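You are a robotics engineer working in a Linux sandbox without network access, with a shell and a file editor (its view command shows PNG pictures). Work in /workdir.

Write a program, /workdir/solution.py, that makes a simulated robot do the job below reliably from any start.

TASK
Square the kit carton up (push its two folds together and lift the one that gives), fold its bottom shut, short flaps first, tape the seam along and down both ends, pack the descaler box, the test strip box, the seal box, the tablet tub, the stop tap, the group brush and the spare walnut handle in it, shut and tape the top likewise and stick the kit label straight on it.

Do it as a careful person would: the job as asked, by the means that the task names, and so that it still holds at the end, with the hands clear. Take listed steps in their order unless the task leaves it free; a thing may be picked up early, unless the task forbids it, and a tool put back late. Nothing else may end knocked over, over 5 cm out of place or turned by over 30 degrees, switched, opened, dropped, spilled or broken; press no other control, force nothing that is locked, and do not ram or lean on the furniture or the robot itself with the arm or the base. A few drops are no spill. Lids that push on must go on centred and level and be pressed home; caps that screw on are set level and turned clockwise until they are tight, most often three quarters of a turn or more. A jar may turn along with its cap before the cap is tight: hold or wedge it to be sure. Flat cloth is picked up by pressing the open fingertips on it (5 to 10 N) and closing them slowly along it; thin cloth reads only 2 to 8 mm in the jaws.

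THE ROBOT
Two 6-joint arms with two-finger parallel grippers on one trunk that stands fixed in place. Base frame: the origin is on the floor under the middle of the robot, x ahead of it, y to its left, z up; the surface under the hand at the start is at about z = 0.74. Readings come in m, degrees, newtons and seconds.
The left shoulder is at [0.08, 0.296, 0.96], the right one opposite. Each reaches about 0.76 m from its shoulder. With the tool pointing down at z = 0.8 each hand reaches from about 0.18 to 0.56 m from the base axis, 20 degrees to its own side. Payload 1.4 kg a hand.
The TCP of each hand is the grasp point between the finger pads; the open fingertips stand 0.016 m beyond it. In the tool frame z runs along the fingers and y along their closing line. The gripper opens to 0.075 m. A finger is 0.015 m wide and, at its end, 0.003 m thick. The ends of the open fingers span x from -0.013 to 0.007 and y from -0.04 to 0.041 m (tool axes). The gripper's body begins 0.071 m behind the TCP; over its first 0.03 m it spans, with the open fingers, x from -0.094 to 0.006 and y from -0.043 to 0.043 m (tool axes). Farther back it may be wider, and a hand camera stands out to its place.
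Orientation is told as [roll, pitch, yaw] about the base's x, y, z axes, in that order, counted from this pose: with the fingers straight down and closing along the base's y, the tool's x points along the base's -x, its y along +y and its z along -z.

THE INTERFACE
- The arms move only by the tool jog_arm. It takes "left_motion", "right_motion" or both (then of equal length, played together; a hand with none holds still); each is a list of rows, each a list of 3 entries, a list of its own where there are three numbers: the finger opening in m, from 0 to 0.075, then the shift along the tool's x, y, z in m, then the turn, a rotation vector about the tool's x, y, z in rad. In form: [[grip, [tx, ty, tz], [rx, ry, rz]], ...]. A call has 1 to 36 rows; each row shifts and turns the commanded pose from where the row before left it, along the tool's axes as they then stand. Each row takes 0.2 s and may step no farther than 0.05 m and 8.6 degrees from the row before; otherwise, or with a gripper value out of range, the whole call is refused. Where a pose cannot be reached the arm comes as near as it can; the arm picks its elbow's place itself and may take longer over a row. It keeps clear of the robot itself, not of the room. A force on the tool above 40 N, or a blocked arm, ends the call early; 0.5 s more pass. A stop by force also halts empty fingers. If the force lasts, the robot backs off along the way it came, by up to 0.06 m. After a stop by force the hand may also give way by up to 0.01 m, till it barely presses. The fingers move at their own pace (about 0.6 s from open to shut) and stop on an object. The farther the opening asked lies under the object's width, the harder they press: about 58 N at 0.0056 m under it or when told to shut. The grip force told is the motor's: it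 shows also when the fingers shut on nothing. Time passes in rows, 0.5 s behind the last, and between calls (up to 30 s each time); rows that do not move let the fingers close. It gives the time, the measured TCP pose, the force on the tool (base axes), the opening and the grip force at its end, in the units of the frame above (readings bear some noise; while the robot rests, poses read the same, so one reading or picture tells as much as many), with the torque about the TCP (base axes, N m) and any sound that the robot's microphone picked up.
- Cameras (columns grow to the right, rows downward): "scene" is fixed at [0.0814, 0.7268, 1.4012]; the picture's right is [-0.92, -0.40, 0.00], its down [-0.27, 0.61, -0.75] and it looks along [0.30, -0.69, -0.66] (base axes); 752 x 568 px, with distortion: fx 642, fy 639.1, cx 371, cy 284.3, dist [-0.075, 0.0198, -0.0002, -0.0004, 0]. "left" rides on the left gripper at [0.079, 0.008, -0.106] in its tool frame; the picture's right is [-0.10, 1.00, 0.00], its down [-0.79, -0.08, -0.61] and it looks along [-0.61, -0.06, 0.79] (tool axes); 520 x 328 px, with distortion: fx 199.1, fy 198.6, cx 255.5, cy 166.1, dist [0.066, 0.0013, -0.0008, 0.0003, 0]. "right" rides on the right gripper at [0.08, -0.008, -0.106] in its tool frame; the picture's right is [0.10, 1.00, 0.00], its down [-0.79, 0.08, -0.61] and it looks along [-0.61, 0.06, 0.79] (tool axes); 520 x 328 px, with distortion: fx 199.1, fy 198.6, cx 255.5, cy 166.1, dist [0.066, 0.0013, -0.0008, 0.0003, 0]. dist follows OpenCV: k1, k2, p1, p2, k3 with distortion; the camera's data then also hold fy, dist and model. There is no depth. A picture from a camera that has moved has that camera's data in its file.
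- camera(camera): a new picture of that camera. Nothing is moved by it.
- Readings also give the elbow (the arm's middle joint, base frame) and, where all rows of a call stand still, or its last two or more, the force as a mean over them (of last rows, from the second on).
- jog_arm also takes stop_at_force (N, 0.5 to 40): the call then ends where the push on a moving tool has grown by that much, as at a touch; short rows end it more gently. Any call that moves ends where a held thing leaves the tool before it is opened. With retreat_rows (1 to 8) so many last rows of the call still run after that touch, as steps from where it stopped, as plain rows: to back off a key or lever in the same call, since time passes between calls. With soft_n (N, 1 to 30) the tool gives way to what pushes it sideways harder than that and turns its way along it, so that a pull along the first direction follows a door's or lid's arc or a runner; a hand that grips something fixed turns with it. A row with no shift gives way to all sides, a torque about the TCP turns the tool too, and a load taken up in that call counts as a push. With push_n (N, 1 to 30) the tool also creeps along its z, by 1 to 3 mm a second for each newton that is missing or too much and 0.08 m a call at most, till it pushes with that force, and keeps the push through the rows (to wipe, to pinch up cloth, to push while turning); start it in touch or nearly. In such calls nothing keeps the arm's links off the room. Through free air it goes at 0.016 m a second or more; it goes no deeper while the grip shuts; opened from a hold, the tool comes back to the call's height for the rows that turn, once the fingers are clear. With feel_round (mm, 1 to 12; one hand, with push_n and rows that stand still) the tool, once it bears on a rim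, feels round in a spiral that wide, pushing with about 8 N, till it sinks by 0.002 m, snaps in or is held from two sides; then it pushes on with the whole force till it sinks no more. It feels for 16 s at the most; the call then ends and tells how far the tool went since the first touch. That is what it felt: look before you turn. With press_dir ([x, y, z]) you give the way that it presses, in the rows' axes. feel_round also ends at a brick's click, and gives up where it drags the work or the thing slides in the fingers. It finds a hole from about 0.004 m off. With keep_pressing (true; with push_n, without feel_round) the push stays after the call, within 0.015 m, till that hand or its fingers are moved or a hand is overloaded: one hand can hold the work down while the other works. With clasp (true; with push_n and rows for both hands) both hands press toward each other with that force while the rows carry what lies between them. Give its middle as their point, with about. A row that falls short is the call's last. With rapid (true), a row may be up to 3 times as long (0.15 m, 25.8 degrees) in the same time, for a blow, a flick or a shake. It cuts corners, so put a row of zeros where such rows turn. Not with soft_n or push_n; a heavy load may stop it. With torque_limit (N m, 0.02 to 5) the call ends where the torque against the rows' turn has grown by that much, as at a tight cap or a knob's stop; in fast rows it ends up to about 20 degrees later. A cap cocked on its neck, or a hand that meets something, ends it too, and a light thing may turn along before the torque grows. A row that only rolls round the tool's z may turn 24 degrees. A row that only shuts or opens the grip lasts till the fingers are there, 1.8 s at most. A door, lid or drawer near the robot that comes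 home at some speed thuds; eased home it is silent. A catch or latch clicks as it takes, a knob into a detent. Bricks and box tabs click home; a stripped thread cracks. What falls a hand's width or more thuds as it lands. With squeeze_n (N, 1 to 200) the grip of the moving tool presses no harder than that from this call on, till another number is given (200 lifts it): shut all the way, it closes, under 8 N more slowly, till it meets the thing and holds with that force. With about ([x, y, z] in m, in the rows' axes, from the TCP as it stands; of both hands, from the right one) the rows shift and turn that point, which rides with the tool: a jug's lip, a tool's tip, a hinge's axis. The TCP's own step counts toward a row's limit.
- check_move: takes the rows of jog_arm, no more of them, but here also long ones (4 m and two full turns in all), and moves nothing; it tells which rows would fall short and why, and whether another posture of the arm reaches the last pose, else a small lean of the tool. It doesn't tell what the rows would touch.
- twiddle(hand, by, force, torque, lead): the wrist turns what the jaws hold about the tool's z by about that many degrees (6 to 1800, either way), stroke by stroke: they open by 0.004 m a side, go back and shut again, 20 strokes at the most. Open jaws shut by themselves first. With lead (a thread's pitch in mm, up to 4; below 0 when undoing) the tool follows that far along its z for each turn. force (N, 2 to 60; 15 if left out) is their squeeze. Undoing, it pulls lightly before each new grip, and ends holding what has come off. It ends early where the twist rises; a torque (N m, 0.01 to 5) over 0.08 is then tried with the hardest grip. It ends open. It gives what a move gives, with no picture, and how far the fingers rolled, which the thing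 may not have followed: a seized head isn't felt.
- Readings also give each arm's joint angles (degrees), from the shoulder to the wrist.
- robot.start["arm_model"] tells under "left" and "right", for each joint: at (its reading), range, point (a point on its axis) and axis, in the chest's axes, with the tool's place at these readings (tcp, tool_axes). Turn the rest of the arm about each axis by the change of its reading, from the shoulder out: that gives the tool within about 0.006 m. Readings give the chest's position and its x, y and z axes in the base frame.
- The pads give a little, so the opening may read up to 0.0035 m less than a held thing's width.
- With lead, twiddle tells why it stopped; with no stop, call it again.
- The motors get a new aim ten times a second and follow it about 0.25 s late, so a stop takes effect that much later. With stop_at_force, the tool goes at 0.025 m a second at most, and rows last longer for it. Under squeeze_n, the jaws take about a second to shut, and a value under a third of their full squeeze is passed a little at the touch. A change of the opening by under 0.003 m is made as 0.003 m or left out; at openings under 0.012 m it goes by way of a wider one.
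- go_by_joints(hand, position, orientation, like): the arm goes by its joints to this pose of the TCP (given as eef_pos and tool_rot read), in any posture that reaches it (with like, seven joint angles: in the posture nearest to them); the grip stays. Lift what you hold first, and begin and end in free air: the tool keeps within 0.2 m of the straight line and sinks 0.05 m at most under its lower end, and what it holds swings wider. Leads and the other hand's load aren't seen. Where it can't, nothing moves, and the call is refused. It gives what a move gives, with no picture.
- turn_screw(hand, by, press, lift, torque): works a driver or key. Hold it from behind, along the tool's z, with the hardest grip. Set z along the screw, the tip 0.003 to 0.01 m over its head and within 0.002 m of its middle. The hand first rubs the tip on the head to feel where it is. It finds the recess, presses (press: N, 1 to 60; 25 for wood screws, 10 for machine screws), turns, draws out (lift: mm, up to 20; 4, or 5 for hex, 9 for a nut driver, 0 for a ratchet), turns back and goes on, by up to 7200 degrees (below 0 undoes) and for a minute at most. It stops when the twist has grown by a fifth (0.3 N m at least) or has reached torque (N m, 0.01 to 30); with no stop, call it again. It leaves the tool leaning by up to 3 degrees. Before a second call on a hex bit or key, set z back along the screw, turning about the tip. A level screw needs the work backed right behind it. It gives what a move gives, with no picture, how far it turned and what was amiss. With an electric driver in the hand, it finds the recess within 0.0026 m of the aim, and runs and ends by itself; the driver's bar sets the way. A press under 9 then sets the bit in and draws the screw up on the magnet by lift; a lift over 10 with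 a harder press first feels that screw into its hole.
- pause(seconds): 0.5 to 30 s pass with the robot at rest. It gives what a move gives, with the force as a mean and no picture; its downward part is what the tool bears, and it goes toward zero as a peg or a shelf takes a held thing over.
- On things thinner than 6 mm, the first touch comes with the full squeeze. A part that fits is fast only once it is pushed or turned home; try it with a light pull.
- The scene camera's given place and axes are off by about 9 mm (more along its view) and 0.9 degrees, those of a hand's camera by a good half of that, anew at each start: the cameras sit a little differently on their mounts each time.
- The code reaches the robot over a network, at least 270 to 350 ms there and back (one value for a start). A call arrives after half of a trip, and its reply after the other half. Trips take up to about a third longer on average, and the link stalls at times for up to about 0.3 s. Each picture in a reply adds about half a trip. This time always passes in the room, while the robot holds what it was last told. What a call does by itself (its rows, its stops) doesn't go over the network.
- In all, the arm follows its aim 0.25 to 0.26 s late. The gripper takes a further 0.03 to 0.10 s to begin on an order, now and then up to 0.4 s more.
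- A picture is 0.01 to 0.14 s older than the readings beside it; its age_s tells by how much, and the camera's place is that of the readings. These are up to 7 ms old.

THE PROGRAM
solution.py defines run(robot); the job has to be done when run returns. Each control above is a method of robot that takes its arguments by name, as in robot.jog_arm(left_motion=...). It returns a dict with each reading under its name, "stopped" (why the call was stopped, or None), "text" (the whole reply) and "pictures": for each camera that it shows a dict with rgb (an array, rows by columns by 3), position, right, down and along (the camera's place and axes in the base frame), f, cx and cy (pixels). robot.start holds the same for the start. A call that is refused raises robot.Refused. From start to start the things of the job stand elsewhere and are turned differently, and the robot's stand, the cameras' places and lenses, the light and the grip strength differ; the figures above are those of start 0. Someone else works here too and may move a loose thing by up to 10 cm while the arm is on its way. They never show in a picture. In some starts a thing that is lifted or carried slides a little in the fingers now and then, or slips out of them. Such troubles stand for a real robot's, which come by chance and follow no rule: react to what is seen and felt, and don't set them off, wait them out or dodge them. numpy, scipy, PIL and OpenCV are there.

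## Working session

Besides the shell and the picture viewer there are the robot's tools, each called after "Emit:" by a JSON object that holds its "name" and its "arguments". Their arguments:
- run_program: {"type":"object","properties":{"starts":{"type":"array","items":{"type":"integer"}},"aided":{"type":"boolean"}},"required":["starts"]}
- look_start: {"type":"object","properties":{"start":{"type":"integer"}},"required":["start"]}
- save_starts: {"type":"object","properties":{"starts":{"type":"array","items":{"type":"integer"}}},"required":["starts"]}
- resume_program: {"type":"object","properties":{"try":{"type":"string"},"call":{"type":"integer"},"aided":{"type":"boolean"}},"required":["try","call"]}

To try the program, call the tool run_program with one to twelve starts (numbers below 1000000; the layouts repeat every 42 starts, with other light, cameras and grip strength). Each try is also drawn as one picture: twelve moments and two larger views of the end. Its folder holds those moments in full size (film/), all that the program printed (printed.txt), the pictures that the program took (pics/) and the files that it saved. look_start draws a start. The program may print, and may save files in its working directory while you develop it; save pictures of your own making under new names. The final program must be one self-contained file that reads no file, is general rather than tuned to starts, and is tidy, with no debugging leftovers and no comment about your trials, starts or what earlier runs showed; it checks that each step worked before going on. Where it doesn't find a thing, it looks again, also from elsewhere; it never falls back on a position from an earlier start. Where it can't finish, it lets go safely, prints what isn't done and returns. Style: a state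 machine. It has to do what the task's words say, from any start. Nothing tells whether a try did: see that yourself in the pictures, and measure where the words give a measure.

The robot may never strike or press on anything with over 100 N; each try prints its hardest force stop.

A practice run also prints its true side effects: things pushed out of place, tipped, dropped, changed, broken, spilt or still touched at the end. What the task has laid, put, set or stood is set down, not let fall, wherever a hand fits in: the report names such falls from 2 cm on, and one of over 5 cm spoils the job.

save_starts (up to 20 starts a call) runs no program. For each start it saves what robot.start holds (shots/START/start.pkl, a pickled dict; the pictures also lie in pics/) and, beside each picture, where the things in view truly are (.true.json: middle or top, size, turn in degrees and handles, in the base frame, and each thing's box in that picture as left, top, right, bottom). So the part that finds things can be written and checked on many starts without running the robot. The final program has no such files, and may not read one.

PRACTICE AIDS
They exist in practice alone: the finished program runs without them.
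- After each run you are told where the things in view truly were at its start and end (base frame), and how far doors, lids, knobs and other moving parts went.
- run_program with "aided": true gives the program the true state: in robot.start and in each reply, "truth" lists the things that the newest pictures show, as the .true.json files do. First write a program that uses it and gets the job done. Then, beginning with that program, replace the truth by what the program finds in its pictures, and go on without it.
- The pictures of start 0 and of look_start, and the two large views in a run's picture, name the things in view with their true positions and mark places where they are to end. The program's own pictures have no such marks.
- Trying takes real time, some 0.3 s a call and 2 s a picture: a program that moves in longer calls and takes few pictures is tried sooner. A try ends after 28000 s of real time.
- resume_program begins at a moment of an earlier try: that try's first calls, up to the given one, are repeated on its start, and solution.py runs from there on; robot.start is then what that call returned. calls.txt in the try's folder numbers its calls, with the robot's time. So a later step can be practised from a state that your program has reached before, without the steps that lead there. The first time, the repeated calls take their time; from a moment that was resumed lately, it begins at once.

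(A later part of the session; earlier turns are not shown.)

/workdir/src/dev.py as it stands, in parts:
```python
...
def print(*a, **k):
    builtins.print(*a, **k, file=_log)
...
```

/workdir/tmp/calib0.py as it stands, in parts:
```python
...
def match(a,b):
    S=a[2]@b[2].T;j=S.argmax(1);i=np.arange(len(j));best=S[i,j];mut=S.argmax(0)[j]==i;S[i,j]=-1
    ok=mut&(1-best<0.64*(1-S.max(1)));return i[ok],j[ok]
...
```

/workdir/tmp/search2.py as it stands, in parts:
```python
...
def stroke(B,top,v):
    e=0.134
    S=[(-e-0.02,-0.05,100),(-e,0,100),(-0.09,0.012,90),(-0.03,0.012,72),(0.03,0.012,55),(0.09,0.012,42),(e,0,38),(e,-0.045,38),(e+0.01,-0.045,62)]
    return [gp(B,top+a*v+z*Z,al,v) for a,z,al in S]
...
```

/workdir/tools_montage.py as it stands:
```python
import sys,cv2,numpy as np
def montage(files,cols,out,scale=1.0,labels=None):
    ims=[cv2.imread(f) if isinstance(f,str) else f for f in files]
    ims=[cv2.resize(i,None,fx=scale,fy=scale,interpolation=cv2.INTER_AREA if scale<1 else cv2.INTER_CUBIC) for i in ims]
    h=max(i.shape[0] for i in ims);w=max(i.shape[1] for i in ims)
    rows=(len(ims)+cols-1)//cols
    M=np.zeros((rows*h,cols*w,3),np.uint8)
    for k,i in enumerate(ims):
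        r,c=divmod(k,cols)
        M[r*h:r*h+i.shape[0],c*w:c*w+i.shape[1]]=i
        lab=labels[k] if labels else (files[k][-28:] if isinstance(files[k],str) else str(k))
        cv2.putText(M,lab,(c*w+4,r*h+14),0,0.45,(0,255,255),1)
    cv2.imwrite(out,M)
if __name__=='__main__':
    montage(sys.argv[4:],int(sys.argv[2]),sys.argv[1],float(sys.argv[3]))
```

View /workdir/tmp/e.png

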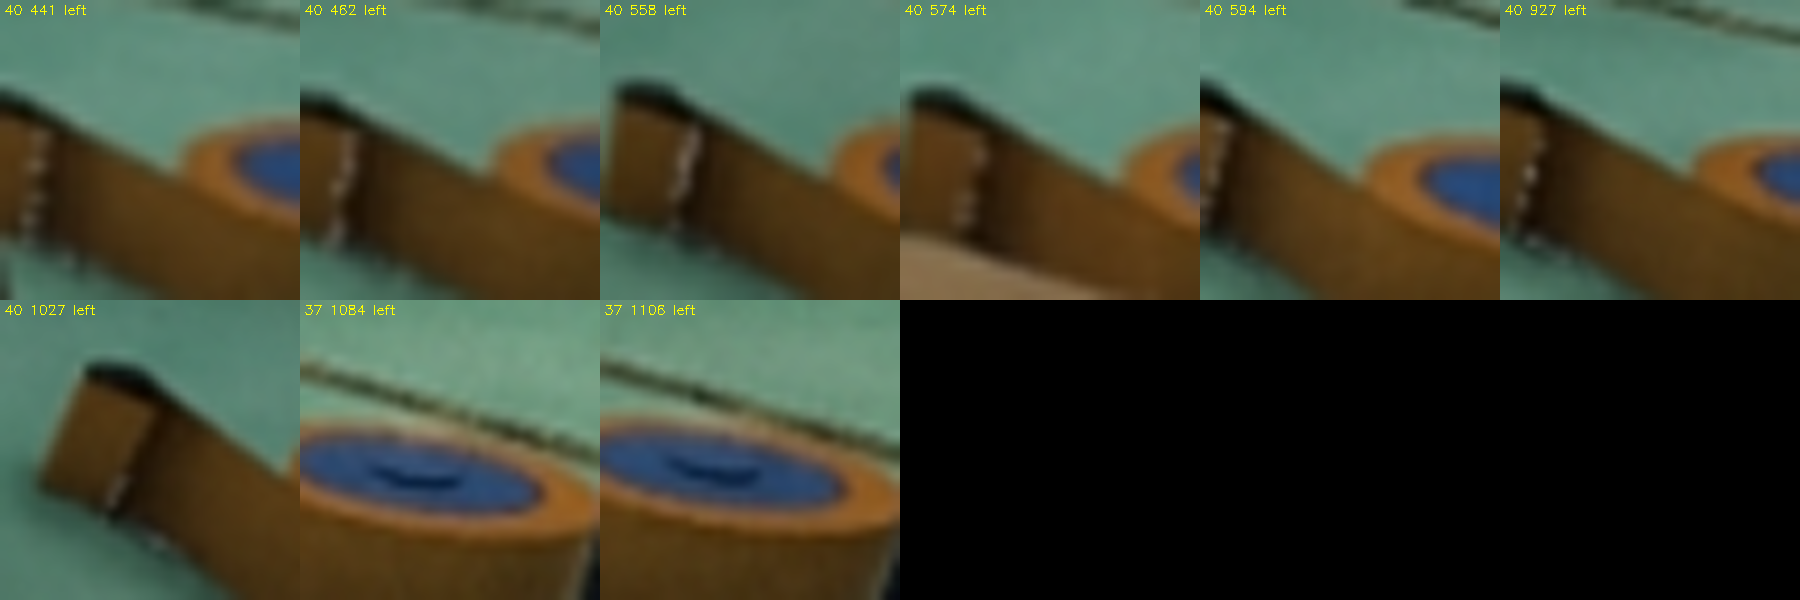

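```bash
cd /workdir && python3 - <<'EOF'
import cv2
from tools_montage import montage
ims=[];lab=[]
for s,fs in ((40,'558_left 579_left 582_right'),(37,'523_left 554_left 557_right'),(37,'686_left 719_left 722_right')):
    for f in fs.split():
        im=cv2.imread(f'runs/096_start{s}/pics/{f}.png')[::-1,::-1][100:328,110:410].copy();ims.append(im);lab.append(f'{s} {f}')
montage(ims,3,'tmp/e.png',2.0,lab)
EOF
cat ov.sh lg.sh tmp/tx.py; cat src/dev.py
```

```text
#!/bin/bash
# ov.sh RUN START...: states and troubles in short
r=$1;shift
for s in "$@"; do echo -n "[$s] "; grep -E "^==|Trouble|Error|to do|GIVE" /workdir/runs/${r}_start$s/log.txt | sed -E 's/the move was stopped: stopped in row [0-9]+//; s/_flaps//; s/the force on the tool passed its limit at//; s/\(the readings.*//; s/; the commanded.*//' | awk '/^==/{if($4==l){n++}else{if(n>1)printf "x%d",n; printf " %s:%s",$2,$4;n=1};l=$4;next}{if(n>1)printf "x%d",n;n=0;l="";sub(/Trouble in [a-z_]*: */,"");printf " <%s>",substr($0,1,48)}END{print ""}' | sed -E 's/ 0:survey//' | cut -c1-${W:-900}; done
#!/bin/bash
# lg.sh RUN START [from call] [to call]: log without routine lines
awk -v a=${3:-0} -v b=${4:-99999} '{n=($1=="=="?$2:$1)} n+0>0{cur=n+0} cur>=a && cur<=b' /workdir/runs/$1_start$2/log.txt | grep -vE "${X:-conf .* True|took True| set \[|pin -?0}" | cut -c1-${W:-150}
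exec(open('/workdir/lib.py').read())
run,a,b=sys.argv[1],int(sys.argv[2]),int(sys.argv[3]);h=sys.argv[4]
for r in recs('/workdir/runs/'+run):
    if a<=r['n']<=b:
        L=r['state'][h]
        t=r.get('text','').split('\n')
        print(r['n'],(L[0]*1000).round().astype(int),((L[0]-L[2])*1000).round().astype(int),r[h+'_joint angles'],r[h+'_contact_force'])


import builtins, sys, pickle, os, traceback, time
_log = open("log.txt", "w", buffering=1)
def print(*a, **k):
    builtins.print(*a, **k, file=_log)
np.set_printoptions(suppress=True,linewidth=200,precision=4)
def angle_between(Ra, Rb):
    return np.degrees(norm(rotvec(Ra.T @ Rb)))
def start_no(): return int(os.path.basename(os.getcwd()).split('start')[-1].split('_')[0])
TRUTH={};FRESH=set();NCALL=[0]
def show(rig,tag="",*hands):
    s=f"{NCALL[0]} {rig.reply['time_s']:.0f}s {tag}"
    for h in hands:
        P=h.pose;s+=f" | {h.name[0]} {P.p.round(3)} off{((P.p-h.aim.p)*1000).round(0).astype(int)} {angle_between(P.R,h.aim.R):.0f}d g{h.gap*1000:.0f}"
    print(s,rig.heard.strip(),parts());rig.heard=""
def theta():
    w=[TRUTH[n]['now'] if 'back' not in n else 180-TRUTH[n]['now'] for n in FRESH if n.endswith(' wall')]
    return w[0] if w else None
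def parts():
    T=TRUTH;s=""
    if 'kit carton' in FRESH: t=T['kit carton'];s+=f"y{t['yaw']:.0f} t{t['tilt']:.0f} "
    if theta() is not None: s+=f"th={theta():.0f} "
    for n in sorted(FRESH):
        if 'flap' in n and abs(T[n]['now'])>=2: s+="".join(w[0] for w in n.split()[2:4])+f"={T[n]['now']:.0f} "
    return s
_rec=open("rec.pkl","wb");_take=Rig.take
def _dtake(self,reply):
    NCALL[0]+=1
    if 'truth' in reply: FRESH.clear();FRESH.update(t['name'] for t in reply['truth']);TRUTH.update({t['name']:t for t in reply['truth']})
    if 'out of reach' in reply['text']: print('!!',[l[:150] for l in reply['text'].split('\n') if 'out of reach' in l])
    r=_take(self,reply)
    pickle.dump(dict(n=NCALL[0],state={h.name:(h.pose.p,h.pose.R,h.aim.p,h.aim.R,h.torque) for h in self.hands.values()},**{k:v for k,v in reply.items() if k not in('pictures','text')}),_rec);_rec.flush()
    return r
Rig.take=_dtake
_play=Rig.play
def _dplay(self,paths,**o):
    for h,P in paths.items():
        k=[h.arm.reach(p) for p in P];i=int(np.argmin(k))
        if k[i]<-4: print('!! reach',NCALL[0],h.name,i,len(P),round(k[i],1),P[i].p.round(3),None if k[i]==-50 else h.arm.inverse(P[i]).round())
    return _play(self,paths,**o)
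Rig.play=_dplay
def dump_pictures(pics,name):
    pickle.dump([dict(p.__dict__) for p in pics],open(name,'wb'))
import types as _t
_M=sys.modules['sol']=_t.ModuleType('sol')
for _n,_c in list(globals().items()):
    if isinstance(_c,type) and _c.__module__==__name__: _c.__module__='sol';setattr(_M,_n,_c)
TN={'tape gun':'blue tape gun','label':'kit label'}
def thing_err(t):
    g=TRUTH.get(TN.get(t.name,t.name))
    if not g or t.at is None: return '?'
    e=(t.at-vec(*(g.get('handles') or [g['centre']])[0]))[:2]*1000
    return f"{e[0]:.0f},{e[1]:.0f},{wrap(t.yaw-g['yaw'],180)*(len(t.yaws)>1):.0f}"+(f" TILT{g['tilt']}" if g['tilt']>8 else '')
def carton_err(c):
    W=np.array([p[0] for p in c.panels()[::3]]);E=[]
    for n in ('kit carton','kit carton left wall','kit carton right wall','kit carton back wall'):
        if n in FRESH: d=W-TRUTH[n]['centre'];E.append(d[norm(d).argmin()]*1000)
    return f"{I(c.at[:2])} y{c.yaw:.0f} s{c.skew:.0f} f{c.folds[0]:.0f}/{c.folds[2]:.0f} err {np.mean(E,0).round().astype(int)} max {norm(E).max():.0f}" if E else f'{c.values} ?'
def _wrap(cls,name,after):
    f=getattr(cls,name)
    def g(self,*a,**k):
        r=f(self,*a,**k);after(self,r,*a,**k);return r
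    g.__name__=name;setattr(cls,name,g)
_fitted=Carton.fitted;LASTFIT=[[],0]
def _dfit(self,pictures):
    r=_fitted(self,pictures);LASTFIT[0]=pictures;r[0].__dict__['q']=r[1].agreement;return r
Carton.fitted=_dfit
_see=Watcher.see_carton
def _dsee(self):
    ex=[self.carton,*self.or_else];D=lambda c:{k:v for k,v in c.__dict__.items() if k!='q'}
    try: return _see(self)
    finally:
        print(f"{NCALL[0]} SEE q{self.carton.__dict__.get('q',0):.2f} n{len(LASTFIT[0])}",carton_err(self.carton),parts())
        pickle.dump(dict(pics=[dict(p.__dict__,trust=np.float16(p.trust)) for p in LASTFIT[0]],expected=[D(c) for c in ex],got=D(self.carton),truth={n:TRUTH[n] for n in FRESH}),open(f'see_{NCALL[0]}.pkl','wb'))
Watcher.see_carton=_dsee
FITS=[Fit(0)]
_wrap(Thing,'fit',lambda s,r,*a:FITS.append(r))
def lastq():
    f=max(FITS,key=lambda f:f.agreement*min(f.views,1));FITS[:]=[Fit(0)];return f'q{f.agreement:.2f} v{f.views:.1f}'
def _spot(self,r,t,pics,*a):
    q=lastq()
    if len(pics)<=10 or not r:
        print(f"{NCALL[0]} spot {t.name[-10:]} {r} {q} {thing_err(t)}")
        if len(pics)<=10: pickle.dump(dict(pics=[dict(p.__dict__) for p in pics],name=t.name,truth={n:TRUTH[n] for n in FRESH}),open(f'spot_{NCALL[0]}.pkl','wb'))
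_wrap(Watcher,'spot',_spot)
_wrap(Carrier,'take_up',lambda s,r,h,t,g:print(f"{NCALL[0]} took {r} {h.name[0]} z{g.pose.R[:,2].round(1)} tw{g.twist:.0f} gap{h.gap*1000:.0f}"))
_sd=Carrier.set_down
def _dsd(self,h,*a):
    t=h.holds[0];_sd(self,h,*a);print(f"{NCALL[0]} set {t.at[:2].round(2)} {thing_err(t)}",self.heard.strip());self.heard=''
Carrier.set_down=_dsd
for _n in 'slide break_open push_square roll steer fold_short crease_short bend_long press_long'.split():
    _wrap(Folder,_n,lambda s,r,*a,_n=_n,**k:show(s,_n))
def snapshot(job,state):
    d={k:v for k,v in job.__dict__.items() if k not in('robot','reply','step')}
    pickle.dump((d,state,NCALL[0],dict(TRUTH)),open(f'state_{NCALL[0]}_{state}.pkl','wb'))
def drive(robot,stop=None,resume=None,first=None,limit=150,troubles=7):
    job=Job(robot);state=job.survey
    if resume:
        if isinstance(resume,dict): resume=resume[start_no()]
        import glob
        d,name,NCALL[0],T=pickle.load(open(sorted(glob.glob('/workdir/runs/%s_start%d/state_%d_*.pkl'%(resume[0],start_no(),resume[1])),key=os.path.getmtime)[-1],'rb'));TRUTH.update(T)
        for new,old in zip([job.gun,job.label,job.leaflet]+job.items,[d['gun'],d['label'],d['leaflet']]+d['items']):
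            old.__dict__.update({k:v for k,v in new.__dict__.items() if k not in('at','yaw','home','readied')})
        d.pop('troubles',0);d.pop('fit',0);d.pop('tape_votes',0)
        if 'or_else' not in d: d.pop('to_do')
        if 'gun_home' in d: d['gun'].home=d.pop('gun_home')
        job.__dict__.update(d)
        for h in job.hands.values():
            if h.holds and h.holds[1]: h.holds[1].__dict__.setdefault('width',h.holds[0].width)
        name={'check_tape':'check_flaps'}.get(name,name) if resume[0]<='085' else name
        state=getattr(job,first or (resume[2] if len(resume)>2 else name))
        for h in job.hands.values(): h.__dict__.setdefault('unsure',False)
    count=[0,0]
    def step(state):
        print(f"== {NCALL[0]} {job.reply['time_s']:.0f}s {state.__name__}");snapshot(job,state.__name__)
        count[0]+=1;count[1]+=state.__name__=='recover'
        if state.__name__==stop or count[0]>limit or count[1]>troubles: return None
        def traced():
            try: return state()
            except (Trouble,robot.Refused): raise
            except Exception: print(traceback.format_exc()[-700:]);raise
        traced.__name__=state.__name__
        was=job.interrupted;nxt=Job.step(job,traced)
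        if state==job.recover: job.interrupted=was
        if state.__name__=='survey' and job.bench: print('edges',job.edges,'bench',job.bench.values[:3],carton_err(job.carton),[thing_err(t) for t in job.standing_about()])
        return nxt
    job.step=step
    if not job.work(state): print('GIVE UP');job.work(job.give_up)
    print('to do',job.to_do)
    return job
_wrap(Folder,'pin_down',lambda s,r,o,h:print(f'{NCALL[0]} pin {o:.3f} h{r*1000:.1f} off',((s.left.pose.p-s.left.aim.p)*1000).round().astype(int)))


def true_roller(rig):
    g=TRUTH.get('blue tape gun')
    if 'blue tape gun' not in FRESH or not g.get('handles'): return None
    G=rig.right.pose.R@rig.right.holds[1].pose.R.T;hp=vec(*g['handles'][0]);a=unit(G@vec(0.0937,0.0177,0));b=unit(vec(*g['centre'])-hp)
    return hp+Rot.from_rotvec(np.cross(a,b)).as_matrix()@G@(ROLLER*[1,1,0])
I=lambda v:' '.join(f'{x*1000:.0f}' for x in v)
_slog=open('stroke.txt','w',buffering=1)
def _stroke(s,r,along,up,pitch,push=0,down=0,pressing=None):
    print=lambda *a:builtins.print(*a,file=_slog)
    t=true_roller(s.rig);t='' if t is None else 'true '+I(seam_axes(s.carton)@(t-s.carton.top))
    w=TRUTH.get('kit carton') if 'kit carton' in FRESH else None
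    c=I(seam_axes(s.carton)@(vec(*w['centre'])-s.carton.panels()[0][0])) if w and norm(vec(*w['centre'])-s.carton.panels()[0][0])<.08 else I(seam_axes(s.carton)@(vec(*w['centre'])-s.carton.panels()[6][0])) if w else ''
    print(NCALL[0],f"[{I((along,up))}] a{pitch:.0f} H{push:.0f} V{down:.0f} at {I(r)} {t} g{s.rig.right.gap*1000:.0f} C {c}",s.rig.reply.get('heard') or '')
_wrap(Stroke,'to',_stroke)
def look_ends(job):
    if "DRY" in globals(): return
    c=job.carton
    for h in job.hands.values():
        if h.holds: continue
        P=[view_of(c.top-h.arm.side*0.1*c.along-0.02*Z,d,c.yaw+(0 if h.name=='left' else 180)+a,e,dip=26) for d in(.2,.16) for a in(0,-20,20,-40,40) for e in(40,50,30,60)]
        p,_=job.easiest(range(len(P)),lambda k:{h:[P[k]]},lambda k:k/2000,gap=OPEN);job.swing(h,P[p].opened(OPEN));job.pause(.5)
        cv2.imwrite(f'end_{NCALL[0]}_{h.name}.png',job.picture(h).rgb[::-1,::-1,::-1]);job.park(h)

def _confirm(t,r,p):
    print(f"{NCALL[0]} conf {t.name[-10:]} {r} {lastq()} {thing_err(t)}")
    if not r: pickle.dump(dict(pics=[dict(q.__dict__) for q in p],name=t.name,at=(t.at,t.yaw),truth={n:TRUTH[n] for n in FRESH}),open(f'conf_{NCALL[0]}.pkl','wb'))
_wrap(Thing,'confirm',_confirm)
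_li=Packer.lower_in
def _dli(s,way):
    t,g=s.left.holds;_li(s,way);c=s.carton;A=np.array([c.along,c.across,Z]);T=TRUTH.get(t.name)
    print(NCALL[0],'inside',t.name[-10:],(I(A@(vec(*T['centre'])-c.at)),round(wrap(T['yaw']-c.yaw,180)),T['tilt']) if t.name in FRESH else '?',s.heard.strip());s.heard=''
Packer.lower_in=_dli
_lg=Carrier.let_go
def _dlg(s,h,gap):
    if h.holds and norm(h.pose.p-h.aim.p)>0.006: show(s,'let go',h)
    _lg(s,h,gap)
Carrier.let_go=_dlg
def _label(s,tag):
    g=TRUTH.get('kit label');c=s.carton
    if g: print(NCALL[0],tag,I(np.array([c.along,c.across,Z])@(vec(*g['centre'])-c.top)),g['yaw'],g['foot_top_z'],parts()[:12])
for _n in 'peel_label lay_label wipe_label'.split(): _wrap(Labeller,_n,lambda s,r,*a,_n=_n:_label(s,_n))
_wrap(Labeller,'label_on_top',lambda s,r,p:print(NCALL[0],'label seen',r and (I(np.array([s.carton.along,s.carton.across])@(r[0]-s.carton.top)),round(r[1],1))))
VOTES=[];_ts=tape_shows
def tape_shows(pictures,*a):
    r=_ts(pictures,*a);VOTES.append(r);LASTFIT[0]=pictures;return r
def _th(s,r):
    print(NCALL[0],'tape',r,[''.join('.T'[int(v)] for v in V) for V in VOTES[-3:]],parts());P=LASTFIT[0]
    pickle.dump(dict(pics=[dict(p.__dict__) for p in P],expected=[],got=s.carton.__dict__,truth={n:TRUTH[n] for n in FRESH}),open(f'tape_{NCALL[0]}.pkl','wb'))
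    cv2.imwrite(f'end_{NCALL[0]}.png',np.hstack([p.rgb[::-1,::-1,::-1] for p in P[:-1]] or [P[0].rgb]))
if 'DRY' not in globals(): _wrap(Taper,'tape_holds',_th)

_wrap(Carrier,'drag_in',lambda s,r,h,t:print(NCALL[0],'dragged',t.name,t.at,t.yaw,thing_err(t)))
_wrap(Rig,'anchor',lambda s,r,h:show(s,'ANCHOR',h))
_tu=Carrier.take_up
def _dtu(s,h,t,g):
    print(f"{NCALL[0]} take {t.name[-10:]} {h.name[0]} at{t.at[:2].round(2)} el{h.arm.solve(g.at(*g.seat(t)))[2]:.0f} w{g.width*1000:.0f} lean{np.degrees(np.arcsin(g.pose.R[2,0])):.0f} tilt{np.degrees(np.arcsin(g.pose.R[2,1])):.0f}")
    return _tu(s,h,t,g)
Carrier.take_up=_dtu
_sg=Rig.set_grip
def _dsg(s,h,gap,**o):
    _sg(s,h,gap,**o)
    if gap==0 and 'squeeze_n' in o: show(s,'shut',h)
Rig.set_grip=_dsg

_wrap(Packer,'shift_tub',lambda s,r,h:print(NCALL[0],'SHIFTED TUB',h.name,'tablet tub' in FRESH,I(np.array([s.carton.along,s.carton.across,Z])@(vec(*TRUTH['tablet tub']['centre'])-s.carton.at))))
_ma=Carrier.move_anywhere
def _dma(s,t,k): print(NCALL[0],'ANYWHERE',t.name);_ma(s,t,k)
Carrier.move_anywhere=_dma
```

View /workdir/tmp/e.png

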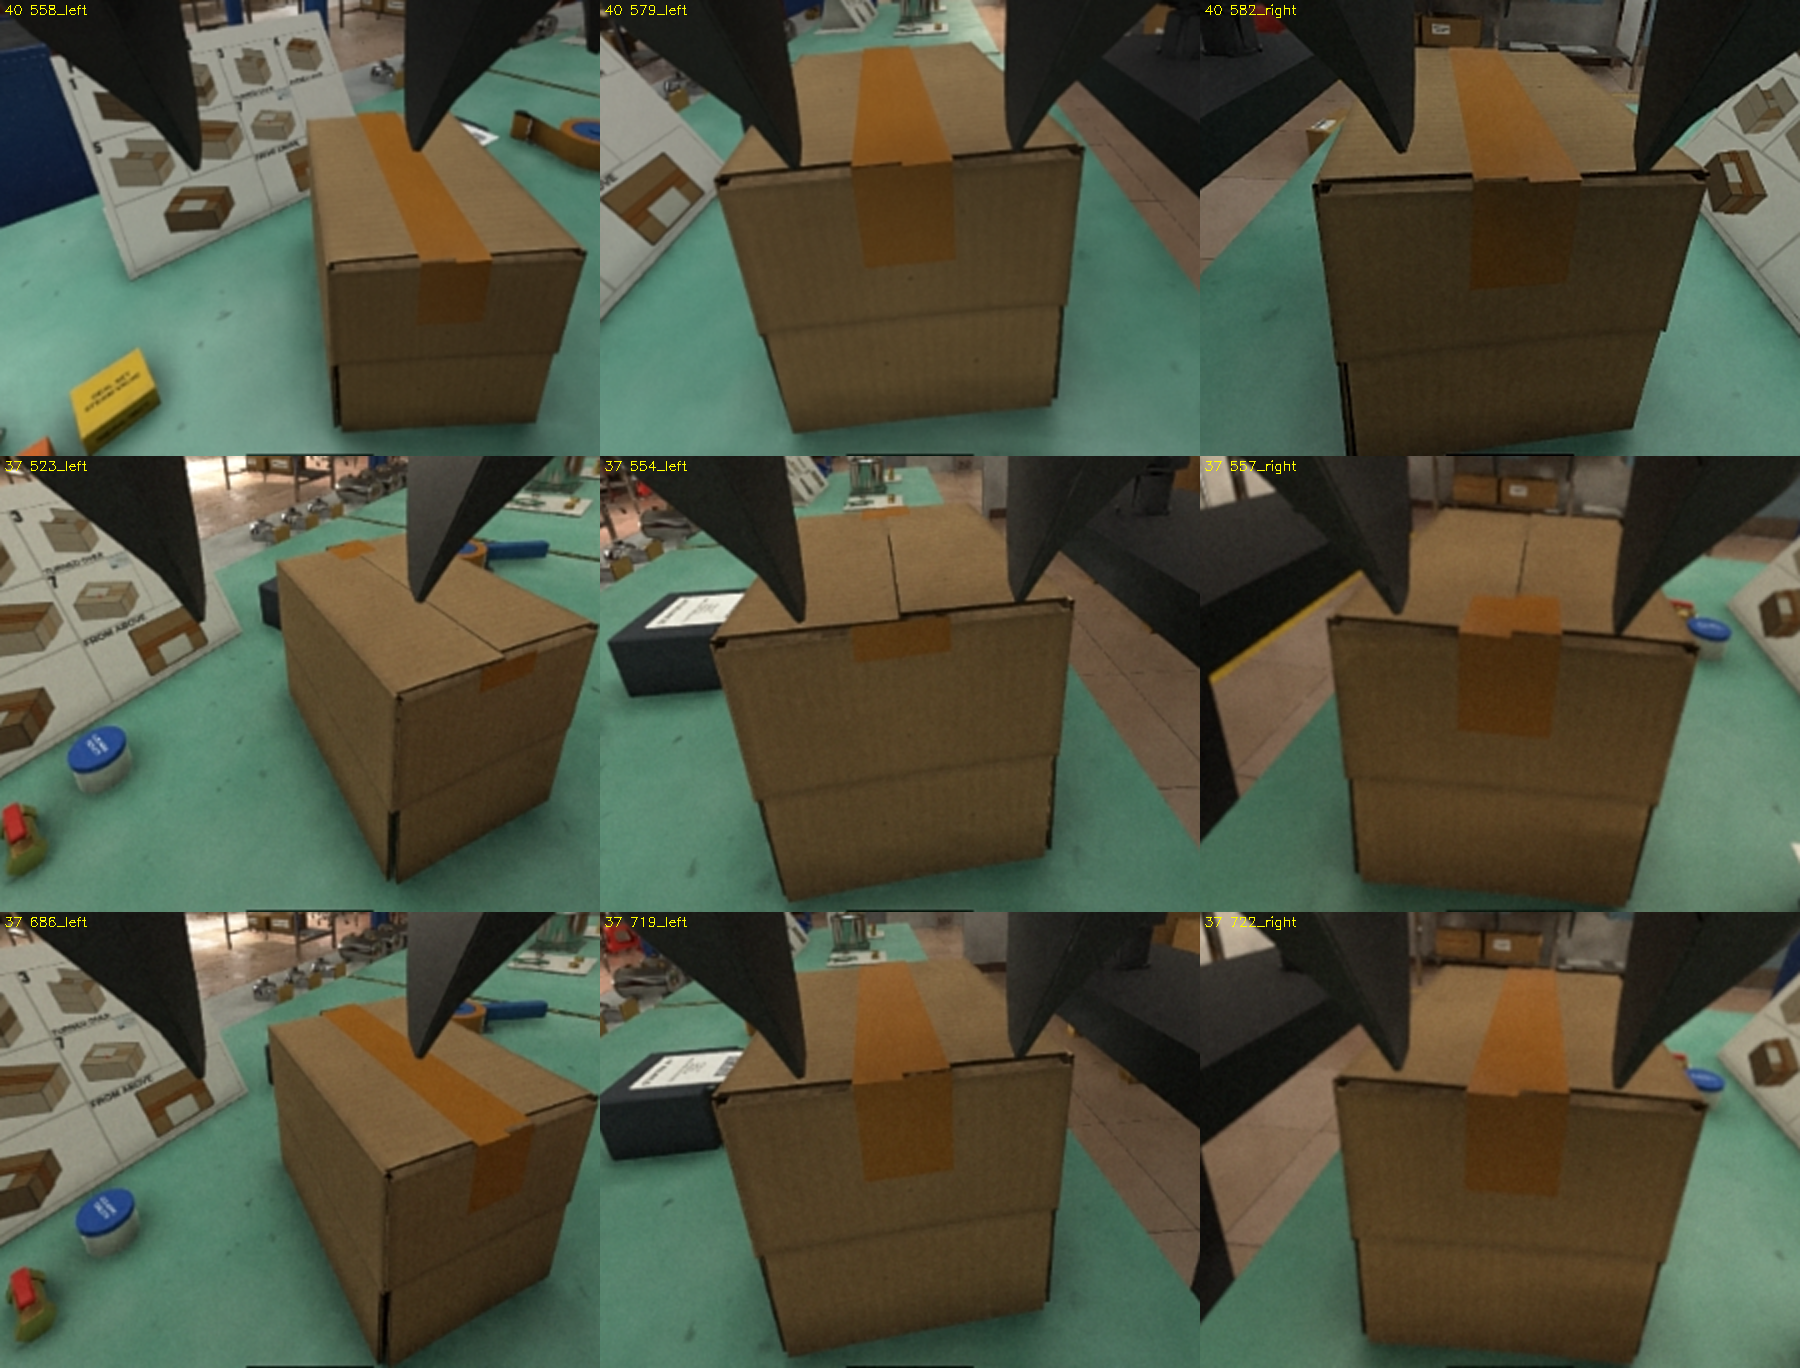

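```bash
cd /workdir; cat tmp/rip.py; cat exp/g7.py exp/g5.py; awk '$1>800' runs/095_start21/stroke.txt | cut -c1-110 | head -70
```

```text
import glob,re,collections
C=collections.Counter()
for f in sorted(glob.glob('runs/08[89]_*/stroke.txt')+glob.glob('runs/09[35]_*/stroke.txt')):
    S=[];cur=None
    for l in open(f):
        if ' a106 ' in l:
            if cur is None or ('H0' in l and len(cur)>3): cur=[];S.append(cur)
            cur.append(l)
        else: cur=None
    print(f[5:-11],' | '.join(''.join('R' if 'rip' in l else 'S' if 'snap' in l else '.' for l in s[2:]) for s in S))
def run(robot):
    job=drive(robot,resume={25:('093',827)},stop='press_long_flaps',troubles=3,limit=10)
def run(robot):
    drive(robot)
1113 [-158 -55] a106 H0 V0 at -163 -3 -59 true -163 3 -63 g22 C 2 1 -1 
1114 [-158 -55] a106 H0 V0 at -160 -1 -58 true -159 6 -62 g22 C 2 1 -1 
1115 [-138 -55] a106 H0 V0 at -137 2 -59 true -136 9 -64 g22 C 2 1 -1 
1116 [-134 -55] a106 H3 V0 at -137 1 -56 true -134 9 -59 g22 C 2 1 -1 rip
1118 [-134 -55] a106 H7 V0 at -139 1 -54 true -135 8 -59 g22 C 2 1 -1 
1119 [-139 -49] a106 H7 V0 at -138 -0 -48 true -134 8 -51 g22 C 2 1 -1 snap, rip
1120 [-139 -43] a106 H7 V0 at -138 -0 -45 true -135 8 -50 g22 C 2 1 -1 
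1121 [-139 -37] a106 H7 V0 at -138 -0 -39 true -133 9 -43 g22 C 2 1 -1 
1122 [-139 -31] a106 H7 V0 at -138 -0 -30 true -133 9 -33 g22 C 2 1 -1 rip
1123 [-139 -25] a106 H7 V0 at -138 -0 -26 true -135 8 -30 g22 C 2 1 -1 
1124 [-139 -18] a106 H5 V0 at -138 0 -20 true -133 9 -24 g22 C 2 1 -1 
1125 [-139 -12] a106 H3 V0 at -136 1 -13 true -135 10 -19 g22 C 2 1 -1 
1126 [-139 -6] a106 H2 V0 at -136 1 -4 true -134 9 -9 g22 C 2 1 -1 
1127 [-139 -0] a106 H2 V0 at -136 1 -1 true -135 8 -5 g22 C 2 1 -1 
1128 [-139 6] a106 H2 V0 at -131 1 8 true -128 8 4 g22 C 2 1 -1 
1130 [-123 8] a102 H1 V1 at -127 -3 10 true -126 5 5 g22 C 2 1 -1 
1131 [-113 8] a102 H1 V1 at -126 -4 10 true -128 5 5 g22 C 2 1 -1 
1132 [-113 8] a102 H1 V1 at -126 -4 10 true -127 2 6 g22 C 2 1 -1 
1133 [-113 8] a102 H1 V1 at -125 -3 11 true -127 3 5 g22 C 2 1 -1 
1134 [-113 8] a102 H1 V1 at -119 -4 16 true -121 3 11 g22 C 2 1 -1 rip
1135 [-113 8] a102 H1 V1 at -87 0 16 true -87 6 11 g22 C 2 1 -1 
1136 [-113 8] a99 H2 V4 at -83 3 16 true -80 10 11 g22 C 2 1 -1 
1137 [-113 8] a99 H2 V8 at -86 5 15 true -81 11 10 g22 C 2 1 -1 
1138 [-107 8] a97 H2 V9 at -88 4 15 true -80 8 10 g22 C 2 1 -1 
1139 [-97 8] a94 H2 V10 at -86 2 16 true -80 11 11 g22 C 2 1 -1 
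1142 [-79 15] a87 H2 V7 at -83 1 16 true -79 9 10 g22 C 2 1 -1 
1143 [-62 16] a81 H2 V7 at -77 -3 17 true -73 6 10 g22 C 2 1 -1 rip
1144 [-44 17] a76 H2 V7 at -57 -6 18 true -55 2 10 g22 C 2 1 -1 rip
1145 [-27 18] a70 H2 V7 at -34 -4 18 true -32 3 11 g22 C 2 1 -1 rip
1146 [-9 18] a65 H2 V7 at -14 -3 19 true -11 6 11 g22 C 2 1 -1 rip
1147 [8 19] a60 H2 V7 at 5 -2 19 true 5 4 11 g22 C 2 1 -1 rip
1148 [25 19] a54 H2 V7 at 25 -2 20 true 24 4 10 g22 C 2 1 -1 rip
1149 [43 20] a49 H2 V7 at 43 -1 19 true 42 7 10 g22 C 2 1 -1 
1150 [60 19] a43 H2 V7 at 59 -1 19 true 56 6 11 g22 C 2 1 -1 rip
1151 [78 19] a38 H2 V7 at 78 1 19 true 74 7 11 g22 C 2 1 -1 rip
1152 [95 19] a34 H2 V7 at 93 -0 19 true 89 6 10 g22 C 2 1 -1 rip
1153 [101 19] a34 H2 V7 at 101 0 19 true 97 7 11 g22 C 2 1 -1 
1154 [107 19] a34 H2 V7 at 107 0 19 true 103 5 10 g22 C 2 1 -1 rip
1156 [105 19] a32 H2 V1 at 107 -0 15 true 104 5 9 g22 C 2 1 -1 
1157 [109 16] a32 H2 V1 at 108 -1 15 true 104 5 9 g22 C 2 1 -1 
1158 [113 16] a32 H2 V1 at 113 -0 16 true 107 5 11 g22 C 2 1 -1 
1159 [117 16] a32 H2 V1 at 117 -0 15 true 111 6 10 g22 C 2 1 -1 
1160 [121 16] a32 H2 V1 at 121 -1 15 true 115 6 10 g22 C 2 1 -1 
1161 [125 16] a32 H2 V1 at 124 -0 15 true 118 5 10 g22 C 2 1 -1 
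1162 [128 16] a32 H2 V1 at 133 -0 11 true 128 7 5 g22 C 2 1 -1 
1163 [136 2] a32 H1 V1 at 141 1 -9 true 137 6 -13 g22 C 2 1 -1 
1164 [141 -3] a32 H0 V1 at 141 3 -11 true 137 9 -16 g22 C 2 1 -1 
1165 [141 -3] a32 H-3 V1 at 141 5 -8 true 137 13 -14 g22 C 2 1 -1 rip
1166 [141 -3] a32 H-7 V1 at 142 4 -7 true 136 13 -13 g22 C 2 1 -1 
1167 [142 -11] a32 H-7 V2 at 142 4 -12 true 137 13 -18 g22 C 2 1 -1 
1168 [142 -19] a32 H-7 V2 at 142 4 -21 true 138 14 -28 g22 C 2 1 -1 rip
1169 [142 -27] a32 H-7 V2 at 142 2 -28 true 137 14 -34 g22 C 2 1 -1 
1170 [142 -34] a32 H-7 V2 at 143 1 -36 true 136 12 -40 g22 C 2 1 -1 
1171 [142 -42] a32 H-7 V2 at 142 1 -42 true 138 11 -49 g22 C 2 1 -1 rip
1172 [142 -42] a41 H-6 V0 at 142 -3 -34 true 138 7 -39 g22 C 2 1 -1 rip
1173 [144 -42] a49 H-6 V0 at 142 -3 -33 true 139 7 -40 g22 C 2 1 -1 snap
1175 [182 -42] a49 H0 V0 at 183 -4 -39 true 179 0 -47 g22 C 2 1 -1 
```

```bash
cd /workdir && cat > tmp/u3.py <<'EOF'
import glob,re,numpy as np
rows=[]
for f in sorted(glob.glob('runs/08[789]_*/stroke.txt')+glob.glob('runs/09[0-5]_*/stroke.txt')):
    S=[];last=None
    for l in open(f):
        m=re.match(r'(\d+) \[(\S+) (\S+)\] a(\S+) H(\S+) V(\S+) at (\S+) (\S+) (\S+) true (\S+) (\S+) (\S+) g(\S+) C (\S+) (\S+) (\S+) ?(.*)',l)
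        if not m: continue
        v=[float(x) for x in m.groups()[:-1]]+['rip' in m.group(17),'snap' in m.group(17)]
        if last is None or v[0]-last>12: S.append([])
        last=v[0];S[-1].append(v)
    for k,s in enumerate(S):
        s=np.array(s,float);lat=s[:,10]-s[:,14];al=s[:,9]-s[:,13]
        A=(s[:,3]==106)&(s[:,4]>=5);B=(s[:,3]<93)&(s[:,5]>=7);C=(s[:,3]==32)&(s[:,4]<=-7)
        if B.sum()<3: print(f[5:-11],k,'short');continue
        d=lambda M:(f'{lat[M].mean():3.0f}({lat[M].min():3.0f},{lat[M].max():3.0f}) r{int(s[M,16].sum())}s{int(s[M,17].sum())}' if M.any() else ' '*18)
        print(f'{f[5:-11]:12s}',k,int(s[0,0]),d(A),'|',d(B),'|',d(C),f'| C {s[B,14].mean():.0f} bel {s[B,7].mean():.0f} z {(s[B,11]-s[B,15]).mean():.0f} {(s[B,8]).mean():.0f}')
        rows.append((s[0,0]>750,lat[A].mean() if A.any() else np.nan,lat[B].mean(),lat[C].mean() if C.any() else np.nan))
R=np.array(rows)
for t in (0,1): print(t,np.nanmean(R[R[:,0]==t,1:],0),np.nanstd(R[R[:,0]==t,1:],0))
EOF
python3 tmp/u3.py > tmp/u3.txt; tail -2 tmp/u3.txt; grep -v short tmp/u3.txt | head -n -2 | awk '{print}' | sort -t'|' -k2.1,2.4n | (head -8; echo ...; tail -32) | cut -c1-120
```

```text
0 [ 2.37755102 -1.47774725  6.88484848] [4.4237489  5.13065507 5.43044846]
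1 [ 2.81049563 -0.39874411  7.55782313] [3.24962917 3.46140497 4.63846569]
088_start3   0 484 -19(-24,-17) r0s0 | -24(-26,-22) r0s0 | -14(-16, -8) r0s0 | C 2 bel -2 z 12 18
088_start8   1 870  -9(-15, -7) r3s1 | -14(-15,-11) r4s0 |  -6(-10, -1) r3s0 | C 0 bel -1 z 12 16
095_start21  0 578  -7( -9, -5) r3s0 | -13(-16,-11) r9s0 |  -4( -6, -3) r2s0 | C 19 bel -2 z 11 18
093_start29  0 414  -7(-11, -6) r2s0 | -12(-14,-11) r10s0 |  -5( -6, -3) r2s0 | C 3 bel -1 z 12 19
088_start46  1 882  -6( -7, -4) r3s1 | -11(-13, -8) r10s0 |  -3( -7, -1) r3s0 | C 2 bel -2 z 12 16
093_start25  0 477  -2( -7,  0) r2s0 |  -8(-10, -3) r10s0 |   2(  0,  5) r2s0 | C 2 bel -1 z 12 19
088_start2   0 447  -2( -4, -1) r3s0 |  -7( -9, -6) r9s0 |   0( -2,  4) r2s0 | C 0 bel -3 z 11 16
089_start14  1 926  -1( -4,  2) r2s0 |  -7( -9, -5) r10s0 |   0( -4,  4) r2s0 | C 0 bel -3 z 11 7
...
-2 z 11 16
093_start28  1 872   4(  3,  6) r4s2 |   2(  1,  4) r9s0 |  10(  7, 13) r2s0 | C 0 bel -2 z 11 15
095_start52  2 760   6(  4,  8) r2s0 |   2(  1,  4) r9s0 |  10(  8, 13) r2s0 | C 0 bel -2 z 11 15
095_start52  4 1342   5(  1,  7) r3s2 |   2(  0,  4) r10s0 |  -3( -3, -3) r0s0 | C -2 bel -2 z 11 16
088_start15  0 443   5(  2,  7) r2s0 |   3(  1,  6) r10s0 |  13( 11, 15) r2s0 | C -1 bel -1 z 12 13
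088_start48  1 527   5(  3,  6) r3s0 |   3(  0,  6) r10s0 |  13( 11, 15) r2s0 | C -1 bel -1 z 11 19
089_start42  0 449   7(  2, 10) r2s0 |   3(  1,  7) r10s0 |  11(  9, 12) r3s0 | C 2 bel -2 z 11 16
089_start49  1 832   4(  3,  5) r2s1 |   3(  1,  5) r10s0 |  11(  8, 14) r2s0 | C -1 bel -1 z 11 18
089_start54  1 861   5(  4,  7) r3s1 |   3(  1,  4) r10s0 |  10(  8, 13) r2s0 | C 1 bel -1 z 11 15
095_start63  0 431   8(  3,  9) r2s0 |   3(  1,  4) r10s0 |  10(  8, 14) r2s0 | C 1 bel -2 z 11 14
087_start13  0 414   7(  5,  8) r3s0 |   4(  2,  8) r10s0 |  16( 13, 23) r2s0 | C 1 bel -2 z 12 15
087_start16  0 521   5(  3,  7) r2s0 |   4(  0,  6) r10s0 |  13(  9, 19) r2s0 | C 3 bel -2 z 11 18
087_start16  1 616   5(  3,  7) r2s0 |   4( -1,  6) r9s0 |  13( 11, 19) r2s0 | C 2 bel -2 z 12 18
095_start31  1 879   7(  5,  8) r3s1 |   4(  2,  5) r10s0 |  11(  8, 14) r2s0 | C 1 bel -2 z 12 16
095_start52  1 630   9(  6, 12) r1s0 |   4(  2,  6) r10s0 |  12( 10, 16) r2s0 | C -2 bel -2 z 11 16
087_start19  0 409   6(  5,  7) r3s0 |   5(  1,  7) r10s0 |  14( 10, 20) r3s0 | C 2 bel -2 z 11 18
088_start1   0 452   6(  3,  8) r2s0 |   5(  2,  7) r10s0 |  14( 11, 16) r2s0 | C 0 bel -2 z 12 16
089_start88  1 835   9(  6, 11) r2s1 |   5(  3,  6) r10s0 |  12(  9, 14) r3s0 | C -1 bel -2 z 11 15
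095_start21  1 1113   7(  7,  8) r2s1 |   5(  1,  8) r10s0 |  12( 10, 13) r2s0 | C 1 bel -2 z 11 19
095_start22  0 544   7(  5,  9) r3s0 |   5(  3,  7) r10s0 |  14( 11, 16) r2s0 | C -1 bel -1 z 12 15
095_start52  0 489   8(  5,  9) r0s0 |   5(  2,  7) r10s0 |  13( 10, 16) r3s0 | C -3 bel -2 z 11 17
095_start52  3 1208   8(  4, 10) r0s0 |   5(  2,  8) r9s0 |  13( 11, 16) r2s0 | C -3 bel -2 z 11 17
088_start8   0 456   9(  9,  9) r2s0 |   7(  3,  9) r10s0 |  16( 15, 18) r2s0 | C -1 bel -2 z 11 16
```

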